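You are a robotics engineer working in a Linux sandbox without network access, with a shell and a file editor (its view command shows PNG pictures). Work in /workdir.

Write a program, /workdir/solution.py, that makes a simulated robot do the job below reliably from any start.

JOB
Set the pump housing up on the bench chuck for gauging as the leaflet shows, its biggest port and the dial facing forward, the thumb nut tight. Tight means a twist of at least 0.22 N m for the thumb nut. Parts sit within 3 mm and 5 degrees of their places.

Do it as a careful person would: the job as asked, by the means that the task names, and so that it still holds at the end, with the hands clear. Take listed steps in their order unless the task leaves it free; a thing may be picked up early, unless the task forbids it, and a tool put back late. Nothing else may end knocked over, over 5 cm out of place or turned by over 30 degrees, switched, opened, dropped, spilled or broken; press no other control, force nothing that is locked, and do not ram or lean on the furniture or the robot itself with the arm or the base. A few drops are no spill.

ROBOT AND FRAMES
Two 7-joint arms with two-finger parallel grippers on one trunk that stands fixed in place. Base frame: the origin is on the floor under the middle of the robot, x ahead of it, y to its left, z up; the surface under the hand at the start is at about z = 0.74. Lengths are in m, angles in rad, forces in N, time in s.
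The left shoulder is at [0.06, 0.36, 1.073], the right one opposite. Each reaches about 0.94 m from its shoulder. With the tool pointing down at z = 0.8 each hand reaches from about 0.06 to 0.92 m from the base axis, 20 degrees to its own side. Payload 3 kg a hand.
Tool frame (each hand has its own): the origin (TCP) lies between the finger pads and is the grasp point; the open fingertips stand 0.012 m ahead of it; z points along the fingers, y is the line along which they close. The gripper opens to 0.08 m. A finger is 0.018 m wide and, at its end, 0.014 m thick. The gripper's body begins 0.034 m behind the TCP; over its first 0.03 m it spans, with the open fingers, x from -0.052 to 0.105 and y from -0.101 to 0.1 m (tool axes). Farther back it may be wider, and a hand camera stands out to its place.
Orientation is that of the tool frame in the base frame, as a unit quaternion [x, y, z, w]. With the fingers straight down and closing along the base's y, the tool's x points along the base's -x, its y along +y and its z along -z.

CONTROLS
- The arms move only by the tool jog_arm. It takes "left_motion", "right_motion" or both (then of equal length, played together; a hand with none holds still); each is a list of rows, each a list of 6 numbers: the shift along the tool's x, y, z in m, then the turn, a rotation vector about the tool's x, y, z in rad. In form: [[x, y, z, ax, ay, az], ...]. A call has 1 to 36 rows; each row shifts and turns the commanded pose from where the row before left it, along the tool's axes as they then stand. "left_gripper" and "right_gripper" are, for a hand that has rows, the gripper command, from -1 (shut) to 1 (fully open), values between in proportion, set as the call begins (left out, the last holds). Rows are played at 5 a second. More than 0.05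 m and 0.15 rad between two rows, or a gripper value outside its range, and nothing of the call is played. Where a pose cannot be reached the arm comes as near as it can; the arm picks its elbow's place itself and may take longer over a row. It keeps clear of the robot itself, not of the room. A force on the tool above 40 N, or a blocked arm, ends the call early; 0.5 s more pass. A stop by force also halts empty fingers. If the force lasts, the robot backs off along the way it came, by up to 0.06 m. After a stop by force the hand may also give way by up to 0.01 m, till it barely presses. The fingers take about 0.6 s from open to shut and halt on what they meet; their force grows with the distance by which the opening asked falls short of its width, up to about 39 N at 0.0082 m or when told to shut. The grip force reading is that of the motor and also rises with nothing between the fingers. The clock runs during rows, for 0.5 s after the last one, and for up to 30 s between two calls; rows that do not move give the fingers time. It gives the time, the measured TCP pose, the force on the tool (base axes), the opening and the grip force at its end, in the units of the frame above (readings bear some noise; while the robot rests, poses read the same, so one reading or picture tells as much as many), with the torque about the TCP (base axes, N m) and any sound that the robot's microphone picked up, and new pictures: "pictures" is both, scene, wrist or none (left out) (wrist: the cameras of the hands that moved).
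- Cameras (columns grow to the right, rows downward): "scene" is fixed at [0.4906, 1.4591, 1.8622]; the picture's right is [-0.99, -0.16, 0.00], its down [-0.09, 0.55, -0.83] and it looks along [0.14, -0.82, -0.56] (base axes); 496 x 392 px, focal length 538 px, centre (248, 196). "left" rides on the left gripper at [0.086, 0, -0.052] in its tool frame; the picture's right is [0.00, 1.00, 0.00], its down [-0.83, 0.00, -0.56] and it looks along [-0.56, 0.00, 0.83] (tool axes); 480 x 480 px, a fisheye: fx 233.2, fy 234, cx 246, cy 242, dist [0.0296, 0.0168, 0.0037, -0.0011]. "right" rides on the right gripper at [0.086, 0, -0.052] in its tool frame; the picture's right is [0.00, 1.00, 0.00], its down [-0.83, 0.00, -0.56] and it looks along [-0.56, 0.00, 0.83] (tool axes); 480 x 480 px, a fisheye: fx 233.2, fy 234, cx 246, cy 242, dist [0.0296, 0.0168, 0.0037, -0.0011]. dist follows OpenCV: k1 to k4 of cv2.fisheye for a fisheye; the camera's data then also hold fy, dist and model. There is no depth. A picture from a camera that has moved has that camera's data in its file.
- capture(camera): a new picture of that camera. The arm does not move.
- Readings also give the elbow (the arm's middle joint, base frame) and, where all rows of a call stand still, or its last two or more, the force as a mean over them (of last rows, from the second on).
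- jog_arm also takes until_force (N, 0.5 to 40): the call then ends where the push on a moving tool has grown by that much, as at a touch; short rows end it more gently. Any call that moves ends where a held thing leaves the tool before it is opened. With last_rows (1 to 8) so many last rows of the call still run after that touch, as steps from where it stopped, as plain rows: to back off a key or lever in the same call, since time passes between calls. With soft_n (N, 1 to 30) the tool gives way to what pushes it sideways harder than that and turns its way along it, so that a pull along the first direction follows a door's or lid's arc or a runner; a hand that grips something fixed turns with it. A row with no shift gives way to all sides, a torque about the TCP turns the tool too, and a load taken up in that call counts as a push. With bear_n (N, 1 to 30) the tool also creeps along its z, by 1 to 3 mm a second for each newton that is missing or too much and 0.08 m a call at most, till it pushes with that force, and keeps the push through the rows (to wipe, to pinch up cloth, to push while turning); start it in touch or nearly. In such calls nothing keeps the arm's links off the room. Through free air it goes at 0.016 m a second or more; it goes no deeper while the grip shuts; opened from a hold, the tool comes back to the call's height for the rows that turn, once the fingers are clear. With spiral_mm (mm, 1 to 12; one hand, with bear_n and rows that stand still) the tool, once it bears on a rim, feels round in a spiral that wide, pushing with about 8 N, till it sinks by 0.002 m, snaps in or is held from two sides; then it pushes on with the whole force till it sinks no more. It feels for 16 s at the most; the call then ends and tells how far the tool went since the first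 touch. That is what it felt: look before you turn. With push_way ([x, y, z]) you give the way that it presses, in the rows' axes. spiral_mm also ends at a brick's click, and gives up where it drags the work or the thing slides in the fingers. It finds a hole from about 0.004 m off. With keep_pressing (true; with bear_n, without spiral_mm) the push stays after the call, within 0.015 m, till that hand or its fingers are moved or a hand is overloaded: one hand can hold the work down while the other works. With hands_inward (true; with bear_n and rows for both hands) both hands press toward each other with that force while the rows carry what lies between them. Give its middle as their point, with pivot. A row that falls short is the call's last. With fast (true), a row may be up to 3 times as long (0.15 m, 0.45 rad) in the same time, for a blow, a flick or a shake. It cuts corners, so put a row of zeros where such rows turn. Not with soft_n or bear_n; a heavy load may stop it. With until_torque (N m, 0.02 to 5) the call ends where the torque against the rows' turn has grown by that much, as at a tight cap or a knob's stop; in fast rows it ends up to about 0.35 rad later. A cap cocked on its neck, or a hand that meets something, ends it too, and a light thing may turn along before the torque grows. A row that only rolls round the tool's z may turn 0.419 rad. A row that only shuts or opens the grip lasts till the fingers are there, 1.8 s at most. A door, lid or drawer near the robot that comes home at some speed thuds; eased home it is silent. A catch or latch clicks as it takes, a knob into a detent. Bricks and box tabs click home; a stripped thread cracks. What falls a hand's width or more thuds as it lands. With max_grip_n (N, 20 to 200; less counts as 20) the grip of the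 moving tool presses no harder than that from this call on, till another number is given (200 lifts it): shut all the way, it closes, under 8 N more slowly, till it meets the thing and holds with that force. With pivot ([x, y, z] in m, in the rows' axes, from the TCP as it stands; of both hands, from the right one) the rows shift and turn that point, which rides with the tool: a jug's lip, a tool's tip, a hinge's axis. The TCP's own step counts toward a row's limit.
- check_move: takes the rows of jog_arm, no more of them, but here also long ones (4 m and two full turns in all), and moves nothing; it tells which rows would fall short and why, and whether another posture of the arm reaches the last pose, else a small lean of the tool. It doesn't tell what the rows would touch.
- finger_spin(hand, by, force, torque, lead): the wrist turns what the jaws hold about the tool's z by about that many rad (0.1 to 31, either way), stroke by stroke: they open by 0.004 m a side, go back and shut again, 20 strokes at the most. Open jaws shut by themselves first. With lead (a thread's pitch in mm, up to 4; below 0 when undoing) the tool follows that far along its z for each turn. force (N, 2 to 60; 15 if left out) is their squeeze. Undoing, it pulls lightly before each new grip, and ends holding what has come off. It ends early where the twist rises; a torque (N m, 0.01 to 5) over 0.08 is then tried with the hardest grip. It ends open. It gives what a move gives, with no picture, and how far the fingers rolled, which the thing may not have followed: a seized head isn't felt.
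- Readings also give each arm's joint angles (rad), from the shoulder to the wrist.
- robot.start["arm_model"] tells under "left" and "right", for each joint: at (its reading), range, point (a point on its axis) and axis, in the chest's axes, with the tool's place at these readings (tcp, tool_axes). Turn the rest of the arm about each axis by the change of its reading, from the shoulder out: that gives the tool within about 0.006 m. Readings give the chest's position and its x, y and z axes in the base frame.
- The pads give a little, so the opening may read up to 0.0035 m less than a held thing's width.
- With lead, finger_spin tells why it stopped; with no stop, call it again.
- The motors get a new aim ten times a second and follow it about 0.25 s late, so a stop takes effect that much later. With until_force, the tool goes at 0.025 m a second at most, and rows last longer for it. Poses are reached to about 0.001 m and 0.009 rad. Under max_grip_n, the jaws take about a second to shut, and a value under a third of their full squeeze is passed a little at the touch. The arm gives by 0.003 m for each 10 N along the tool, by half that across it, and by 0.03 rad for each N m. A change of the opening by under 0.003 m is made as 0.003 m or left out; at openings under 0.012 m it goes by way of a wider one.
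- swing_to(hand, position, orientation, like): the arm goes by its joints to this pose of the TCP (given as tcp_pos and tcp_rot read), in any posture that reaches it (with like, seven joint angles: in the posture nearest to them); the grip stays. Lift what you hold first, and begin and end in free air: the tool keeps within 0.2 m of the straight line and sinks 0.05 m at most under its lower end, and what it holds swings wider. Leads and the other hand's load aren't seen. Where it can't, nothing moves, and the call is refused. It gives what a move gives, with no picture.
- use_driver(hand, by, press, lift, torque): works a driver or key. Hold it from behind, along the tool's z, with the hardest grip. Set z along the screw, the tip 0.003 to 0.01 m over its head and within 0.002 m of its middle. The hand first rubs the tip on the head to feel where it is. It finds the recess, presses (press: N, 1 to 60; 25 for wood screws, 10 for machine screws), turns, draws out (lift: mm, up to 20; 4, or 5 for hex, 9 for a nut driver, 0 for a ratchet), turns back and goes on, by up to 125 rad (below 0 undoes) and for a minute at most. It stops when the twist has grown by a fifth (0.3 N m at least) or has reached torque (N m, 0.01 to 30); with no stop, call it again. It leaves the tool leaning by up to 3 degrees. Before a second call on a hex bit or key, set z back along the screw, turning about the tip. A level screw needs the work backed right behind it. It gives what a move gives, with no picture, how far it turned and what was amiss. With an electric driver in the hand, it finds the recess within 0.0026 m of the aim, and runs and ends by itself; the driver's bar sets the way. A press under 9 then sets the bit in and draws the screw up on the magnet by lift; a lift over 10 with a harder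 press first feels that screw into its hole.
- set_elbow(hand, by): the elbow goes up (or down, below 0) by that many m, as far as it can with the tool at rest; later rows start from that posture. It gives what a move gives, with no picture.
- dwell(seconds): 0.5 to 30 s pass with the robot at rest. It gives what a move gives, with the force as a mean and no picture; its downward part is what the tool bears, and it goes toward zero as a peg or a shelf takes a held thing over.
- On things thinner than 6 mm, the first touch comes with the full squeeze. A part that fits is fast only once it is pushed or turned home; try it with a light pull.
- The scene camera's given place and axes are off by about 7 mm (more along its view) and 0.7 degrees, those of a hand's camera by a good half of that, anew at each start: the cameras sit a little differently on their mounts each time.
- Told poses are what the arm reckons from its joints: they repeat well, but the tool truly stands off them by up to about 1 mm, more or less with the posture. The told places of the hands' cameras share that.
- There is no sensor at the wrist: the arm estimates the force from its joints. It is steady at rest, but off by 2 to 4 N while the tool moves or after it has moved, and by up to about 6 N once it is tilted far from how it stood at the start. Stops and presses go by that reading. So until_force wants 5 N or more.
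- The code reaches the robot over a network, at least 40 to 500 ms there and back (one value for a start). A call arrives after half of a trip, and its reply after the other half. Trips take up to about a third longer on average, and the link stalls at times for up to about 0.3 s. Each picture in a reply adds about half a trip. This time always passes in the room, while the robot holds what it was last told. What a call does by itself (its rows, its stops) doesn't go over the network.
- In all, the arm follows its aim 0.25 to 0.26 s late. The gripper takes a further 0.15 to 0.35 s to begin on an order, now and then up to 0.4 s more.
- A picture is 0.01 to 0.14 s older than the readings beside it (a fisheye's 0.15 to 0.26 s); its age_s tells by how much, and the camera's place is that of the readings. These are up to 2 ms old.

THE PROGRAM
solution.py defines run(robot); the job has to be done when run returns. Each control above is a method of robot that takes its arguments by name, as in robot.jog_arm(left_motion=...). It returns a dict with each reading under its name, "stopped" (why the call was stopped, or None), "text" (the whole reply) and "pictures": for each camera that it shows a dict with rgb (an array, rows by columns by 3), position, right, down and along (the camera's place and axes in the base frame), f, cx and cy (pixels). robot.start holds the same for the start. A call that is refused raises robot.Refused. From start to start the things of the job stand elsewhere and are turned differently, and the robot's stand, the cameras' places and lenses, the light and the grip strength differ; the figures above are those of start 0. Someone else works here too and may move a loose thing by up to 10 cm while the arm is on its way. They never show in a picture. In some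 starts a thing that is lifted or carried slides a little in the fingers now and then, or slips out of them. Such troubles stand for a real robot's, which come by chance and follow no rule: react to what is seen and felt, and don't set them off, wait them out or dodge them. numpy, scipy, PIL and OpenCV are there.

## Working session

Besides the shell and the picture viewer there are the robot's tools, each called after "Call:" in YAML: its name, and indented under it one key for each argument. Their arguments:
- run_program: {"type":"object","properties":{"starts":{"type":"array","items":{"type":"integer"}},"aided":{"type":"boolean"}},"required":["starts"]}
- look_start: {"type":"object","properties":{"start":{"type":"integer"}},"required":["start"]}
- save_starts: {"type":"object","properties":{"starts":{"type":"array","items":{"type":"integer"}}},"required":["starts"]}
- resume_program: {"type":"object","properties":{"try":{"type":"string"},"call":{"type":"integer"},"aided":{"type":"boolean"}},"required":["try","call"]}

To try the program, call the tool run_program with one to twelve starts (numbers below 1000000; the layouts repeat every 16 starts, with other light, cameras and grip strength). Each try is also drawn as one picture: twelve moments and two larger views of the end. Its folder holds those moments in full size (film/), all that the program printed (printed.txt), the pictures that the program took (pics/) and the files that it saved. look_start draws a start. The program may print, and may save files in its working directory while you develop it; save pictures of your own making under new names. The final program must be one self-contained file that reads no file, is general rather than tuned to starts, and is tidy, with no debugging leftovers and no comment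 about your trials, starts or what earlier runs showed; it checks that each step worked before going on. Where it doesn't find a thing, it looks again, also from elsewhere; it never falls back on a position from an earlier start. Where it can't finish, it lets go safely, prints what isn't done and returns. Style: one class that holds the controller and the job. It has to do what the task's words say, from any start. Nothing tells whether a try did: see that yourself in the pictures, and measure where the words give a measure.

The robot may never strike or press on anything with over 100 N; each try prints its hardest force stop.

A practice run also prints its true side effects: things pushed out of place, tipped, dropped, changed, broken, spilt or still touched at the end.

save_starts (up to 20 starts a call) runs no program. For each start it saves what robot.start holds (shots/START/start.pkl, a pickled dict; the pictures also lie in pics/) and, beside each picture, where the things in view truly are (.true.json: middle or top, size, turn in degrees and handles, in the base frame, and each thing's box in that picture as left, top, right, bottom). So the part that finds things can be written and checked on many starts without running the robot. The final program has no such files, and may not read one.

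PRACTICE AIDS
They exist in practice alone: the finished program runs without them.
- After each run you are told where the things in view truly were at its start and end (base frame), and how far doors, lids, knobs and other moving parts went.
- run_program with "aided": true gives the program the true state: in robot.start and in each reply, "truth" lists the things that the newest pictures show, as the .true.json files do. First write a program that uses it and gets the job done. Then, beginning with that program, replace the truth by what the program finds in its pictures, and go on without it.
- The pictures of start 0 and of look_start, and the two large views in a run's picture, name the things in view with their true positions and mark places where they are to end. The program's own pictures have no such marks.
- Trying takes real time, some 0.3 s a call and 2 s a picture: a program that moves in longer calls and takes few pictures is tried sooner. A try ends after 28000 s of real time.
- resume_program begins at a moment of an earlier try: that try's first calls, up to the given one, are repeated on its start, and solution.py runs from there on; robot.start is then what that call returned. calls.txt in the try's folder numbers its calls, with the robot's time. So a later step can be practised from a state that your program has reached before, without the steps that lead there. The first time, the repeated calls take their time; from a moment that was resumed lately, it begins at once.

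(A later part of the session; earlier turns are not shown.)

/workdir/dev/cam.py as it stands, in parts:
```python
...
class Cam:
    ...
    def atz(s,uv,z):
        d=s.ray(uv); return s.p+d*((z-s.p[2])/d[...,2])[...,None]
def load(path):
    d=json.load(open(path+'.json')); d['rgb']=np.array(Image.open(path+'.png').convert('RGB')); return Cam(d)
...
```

View /workdir/pics/a.png

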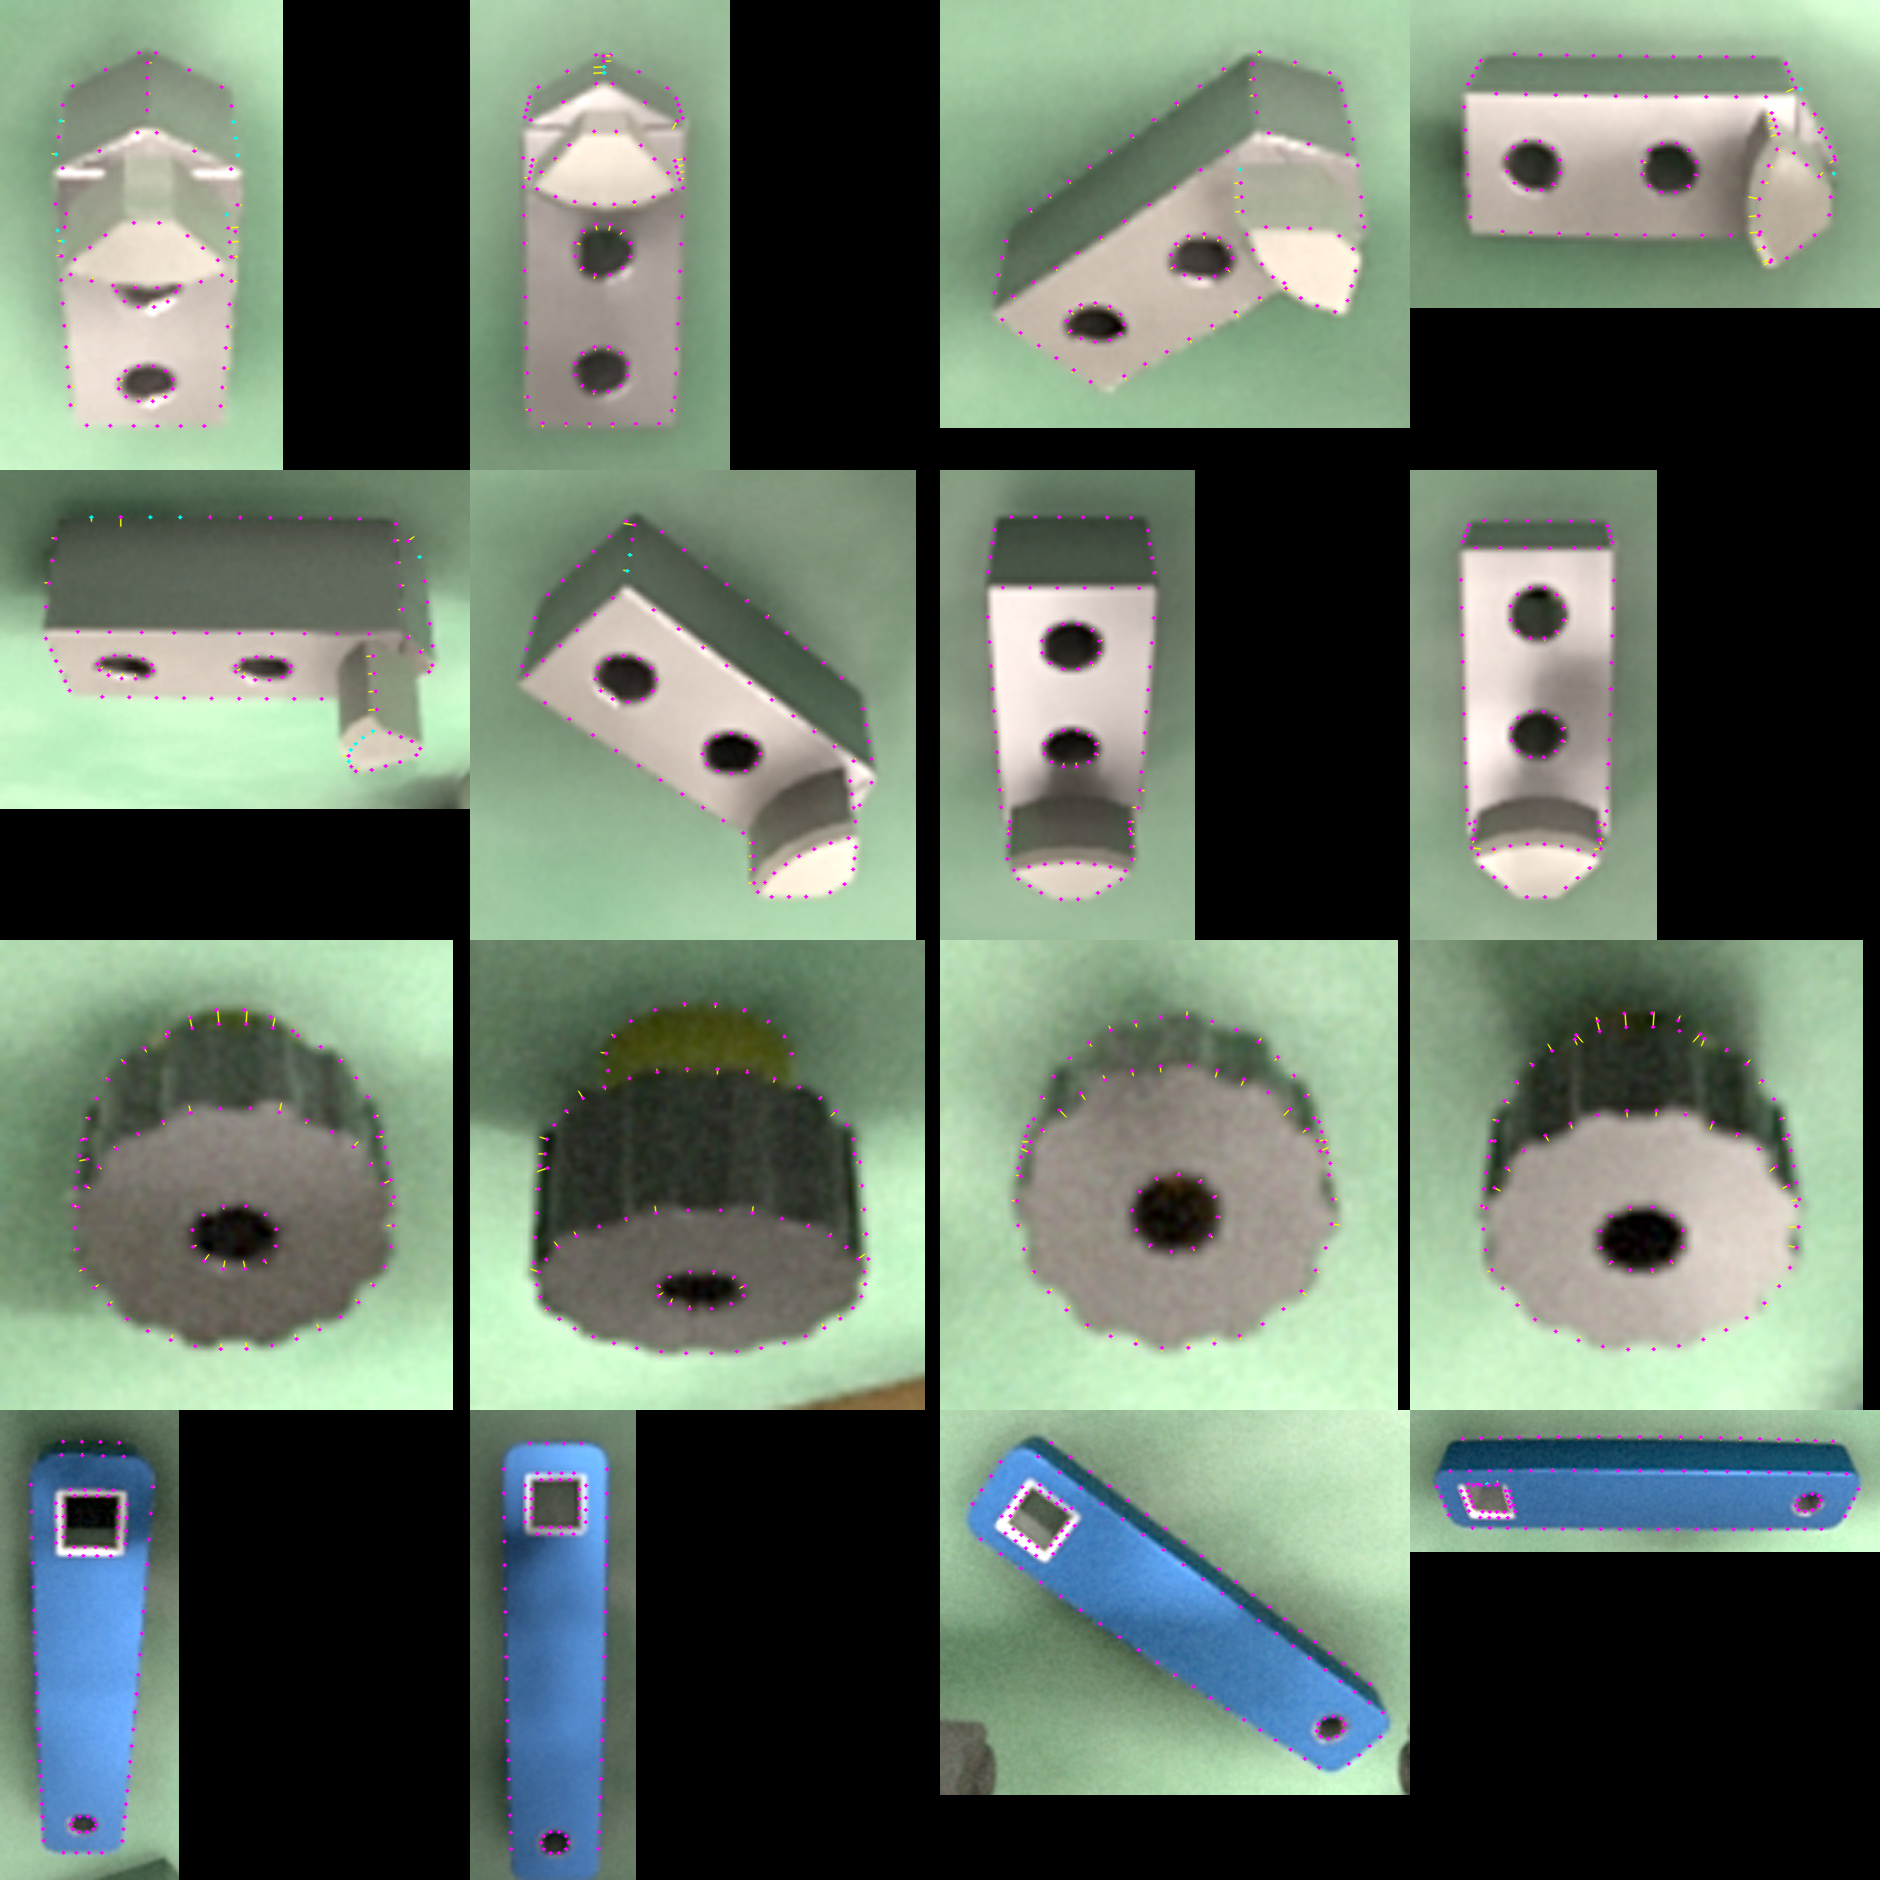

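View /workdir/pics/b.png

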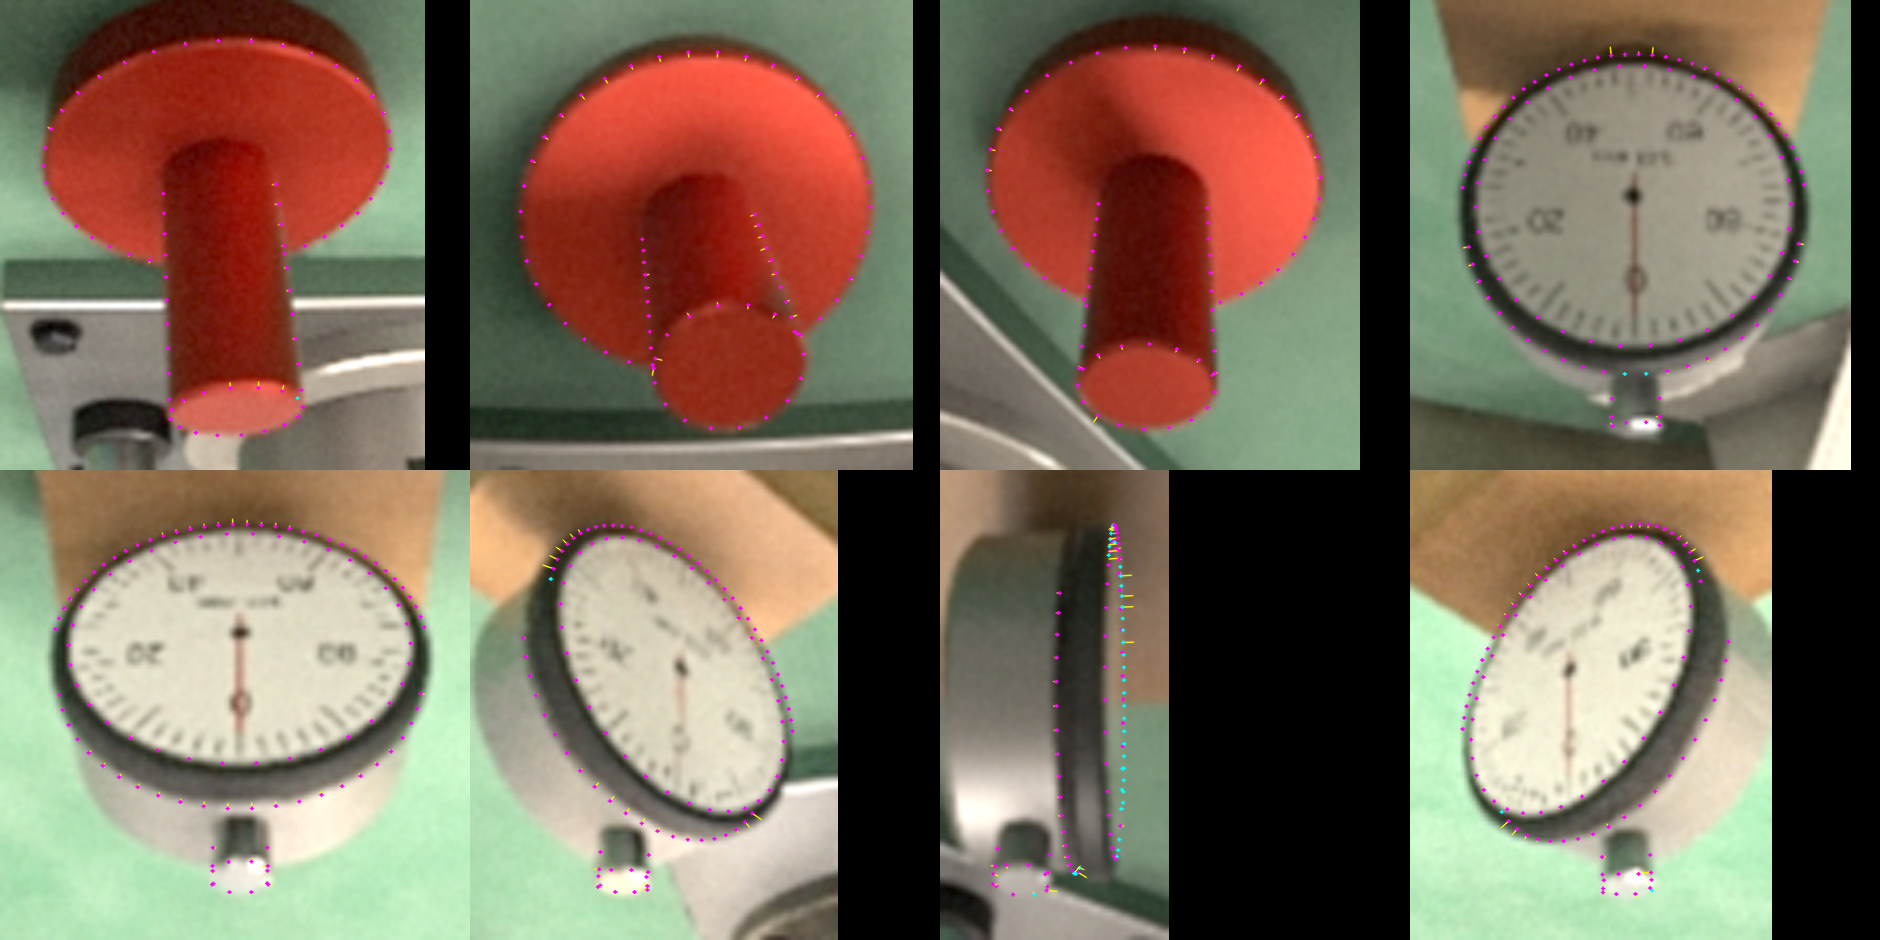

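View /workdir/pics/c26.png

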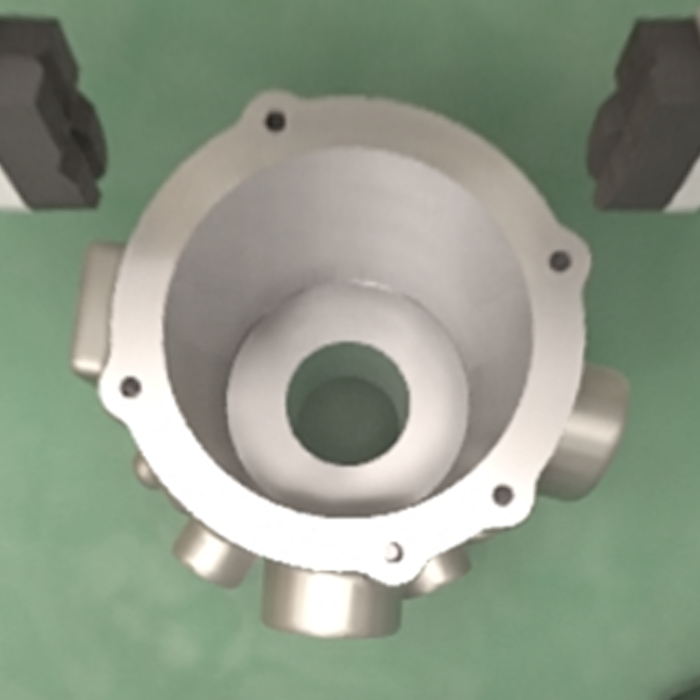

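```bash
cd /workdir/dev; python3 -c "
from cam import *
l=load('../shots/13/pics/000_left')
print(l.atz((309,309),0.742), l.atz((175,291),0.742))
l=load('../shots/12/pics/000_left')
print(l.atz((322,308),0.742), l.atz((175,306),0.742))
l=load('../shots/15/pics/000_left')
print(l.atz((246,297),0.742), l.atz((113,266),0.742))
l=load('../shots/4/pics/000_left')
print(l.atz((311,286),0.742), l.atz((176,250),0.742))
"
```

```text
[0.96598958 0.43296256 0.742     ] [0.88431651 0.02996848 0.742     ]
[0.91165603 0.4188986  0.742     ] [ 0.90136442 -0.00335086  0.742     ]
[1.01210479 0.29425    0.742     ] [ 0.89644775 -0.11395326  0.742     ]
[1.02972593 0.43064029 0.742     ] [0.89122648 0.0331135  0.742     ]
```

```bash
cd /workdir; ls; ls dev runs pics | head -150; cat dev/base.py; cat dev/cam.py
```

```text
dev
pics
runs
shots
solution.py
start0
dev:
base.py
cam.py
e1.py
e2.py
e3.py
edge.py
g1.py
g2.py
g3.py
g4.py
g5.py
par.pkl
par2.pkl

pics:
a.png
all_left_0.png
all_left_1.png
all_right_0.png
all_right_1.png
all_scene_0.png
all_scene_1.png
b.png
c.png
c26.png
c30.png
leaf0.png
leaf1.png

runs:
002_start0
003_start6
004_start8
import numpy as np, pickle
from scipy.spatial.transform import Rotation as Rot
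CAM_P=np.array([0.086,0,-0.052])
CAM_R=np.array([[0,1,0],[-0.827,0,-0.5622],[-0.5622,0,0.827]]).T
DOWN=np.diag([-1.,1,-1])
def Rz(a): return Rot.from_rotvec([0,0,a]).as_matrix()
def Ry(a): return Rot.from_rotvec([0,a,0]).as_matrix()
def Rx(a): return Rot.from_rotvec([a,0,0]).as_matrix()
class B:
    def __init__(s,robot):
        s.r=robot; s.last=robot.start; s.n=0
    def pose(s,h):
        return np.array(s.last[h+'_tcp_pos']), Rot.from_quat(s.last[h+'_tcp_rot']).as_matrix()
    def rows(s,p0,R0,p,R,step=0.04,ang=0.13,nmin=1):
        rv=Rot.from_matrix(R0.T@R).as_rotvec()
        n=max(nmin,int(np.ceil(np.linalg.norm(p-p0)/step)),int(np.ceil(np.linalg.norm(rv)/ang)))
        out=[]
        for i in range(n):
            Ri=R0@Rot.from_rotvec(rv*i/n).as_matrix()
            out.append(list(map(float,Ri.T@(p-p0)/n))+list(map(float,rv/n)))
        return out
    def jog(s,h,rows,grip=None,**kw):
        a={h+'_motion':rows}
        if grip is not None: a[h+'_gripper']=grip
        s.last=s.r.jog_arm(**a,**kw); return s.last
    def move(s,h,p,R=None,grip=None,step=0.04,ang=0.13,nmin=1,settle=0,**kw):
        p0,R0=s.pose(h); p=np.array(p,float)
        if R is None: R=R0
        rows=s.rows(p0,R0,p,R,step,ang,nmin)+[[0]*6]*settle
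        for i in range(0,len(rows),36):
            s.jog(h,rows[i:i+36],grip,**kw)
            if s.last['stopped']: break
        p1,R1=s.pose(h)
        print('move',h,np.round(p,4),'err mm',np.round((p1-p)*1e3,1),'deg',np.round(np.degrees(Rot.from_matrix(R1@R.T).as_rotvec()),2),'F',s.last[h+'_ft_force'],'w',s.last[h+'_width'],s.last['stopped'],'t',s.last['t'])
        return s.last
    def look_pose(s,target,along,dist,right=None):
        along=np.array(along,float); along/=np.linalg.norm(along)
        if right is None: right=np.array([0,1.,0])
        right=np.array(right,float); right=right-along*(right@along); right/=np.linalg.norm(right)
        Rc=np.array([right,np.cross(along,right),along]).T
        u,_,v=np.linalg.svd(Rc@CAM_R.T); R=u@v
        return np.array(target)-along*dist-R@CAM_P,R
    def cam_at(s,cp,R):
        return np.array(cp)-R@CAM_P
    def snap(s,h):
        r=s.r.capture(camera=h); return r
    def shot(s,h,tag=''):
        r=s.r.capture(camera=h)
        pic=r['pictures'][h]
        if not hasattr(s,'log'): s.log=[]
        s.log.append(dict(tag=tag,hand=h,pic=pic,read={k:v for k,v in s.last.items() if k not in('pictures','text','arm_model')},truth=r.get('truth')))
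        return pic
    def dump(s):
        pickle.dump(s.log,open('log.pkl','wb'))
def tool(yaw=0,pitch=0,roll=0):
    return Rz(np.radians(yaw))@Ry(-np.radians(pitch))@Rx(np.radians(roll))@DOWN
def lean(R,az,deg):
    a=np.radians(az); ax=np.array([-np.sin(a),np.cos(a),0])
    return Rot.from_rotvec(ax*np.radians(deg)).as_matrix()@R
import numpy as np, json, pickle, cv2
from PIL import Image
class Cam:
    def __init__(s, d):
        s.d=d
        s.p=np.array(d['position'],float)
        R=np.array([d['right'],d['down'],d['along']],float).T
        u,_,v=np.linalg.svd(R); s.R=u@v
        s.fx=d['f']; s.fy=d.get('fy',d['f']); s.cx=d['cx']; s.cy=d['cy']
        s.k=d.get('dist'); s.fish=d.get('model')=='fisheye'
        s.rgb=d.get('rgb')
    def proj(s,P):
        q=(np.asarray(P,float)-s.p)@s.R
        if not s.fish:
            return np.stack([s.cx+s.fx*q[...,0]/q[...,2], s.cy+s.fy*q[...,1]/q[...,2]],-1)
        r=np.hypot(q[...,0],q[...,1])+1e-12
        t=np.arctan2(r,q[...,2]); t2=t*t; k=s.k
        td=t*(1+t2*(k[0]+t2*(k[1]+t2*(k[2]+t2*k[3]))))
        return np.stack([s.cx+s.fx*td*q[...,0]/r, s.cy+s.fy*td*q[...,1]/r],-1)
    def ray(s,uv):
        uv=np.asarray(uv,float)
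        x=(uv[...,0]-s.cx)/s.fx; y=(uv[...,1]-s.cy)/s.fy
        if not s.fish:
            d=np.stack([x,y,np.ones_like(x)],-1)
        else:
            td=np.hypot(x,y)+1e-12; t=td.copy(); k=s.k
            for _ in range(12):
                t2=t*t
                f=t*(1+t2*(k[0]+t2*(k[1]+t2*(k[2]+t2*k[3]))))-td
                g=1+t2*(3*k[0]+t2*(5*k[1]+t2*(7*k[2]+t2*9*k[3])))
                t=t-f/g
            d=np.stack([np.sin(t)*x/td,np.sin(t)*y/td,np.cos(t)],-1)
        d=d/np.linalg.norm(d,axis=-1,keepdims=True)
        return d@s.R.T
    def atz(s,uv,z):
        d=s.ray(uv); return s.p+d*((z-s.p[2])/d[...,2])[...,None]
def load(path):
    d=json.load(open(path+'.json')); d['rgb']=np.array(Image.open(path+'.png').convert('RGB')); return Cam(d)
def tri(obs):
    A=np.zeros((3,3)); b=np.zeros(3)
    for c,uv in obs:
        d=c.ray(uv); M=np.eye(3)-np.outer(d,d); A+=M; b+=M@c.p
    P=np.linalg.solve(A,b)
    return P,[np.round(c.proj(P)-uv,1).tolist() for c,uv in obs]
def plane_view(c,origin,ux,uy,w,h,res,interp=cv2.INTER_CUBIC):
    i,j=np.meshgrid(np.arange(w),np.arange(h))
    P=np.asarray(origin)+(i[...,None]-w/2)*res*np.asarray(ux)+(j[...,None]-h/2)*res*np.asarray(uy)
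    uv=c.proj(P).astype(np.float32)
    return cv2.remap(c.rgb,uv[...,0],uv[...,1],interp)
def top(c,x,y,z,size,res):
    n=int(size/res)
    return plane_view(c,[x,y,z],[0,-1,0],[-1,0,0],n,n,res)
def save(a,name): Image.fromarray(a).save('/workdir/pics/'+name+'.png')
import glob
def pics(run,h=''):
    d=glob.glob(f'/workdir/runs/{run:03d}_*')[0]
    return [load(f[:-4]) for f in sorted(glob.glob(d+f'/pics/*{h}.png'))]
def mont(ims,cols,name):
    h=max(i.shape[0] for i in ims); w=max(i.shape[1] for i in ims)
    rows=(len(ims)+cols-1)//cols
    m=np.zeros((rows*h,cols*w,3),np.uint8)
    for k,i in enumerate(ims):
        if i.ndim==2: i=np.dstack([i]*3)
        m[k//cols*h:k//cols*h+i.shape[0],k%cols*w:k%cols*w+i.shape[1]]=i
    save(m,name)
def persp(c,P,size,n=500,gain=None):
    P=np.array(P,float); a=P-c.p; a/=np.linalg.norm(a)
    up=np.array([0,0,1.]) if abs(a[2])<0.97 else np.array([1.,0,0])
    r=np.cross(a,up); r/=np.linalg.norm(r); d=np.cross(a,r)
    im=plane_view(c,P,r,d,n,n,size/n)
    return im
def bright(im,q=99.5):
    return np.clip(255*(im/np.percentile(im,q))**0.75,0,255).astype(np.uint8)
def logs(run):
    d=glob.glob(f'/workdir/runs/{run:03d}_*')[0]
    return pickle.load(open(d+'/log.pkl','rb'))
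```

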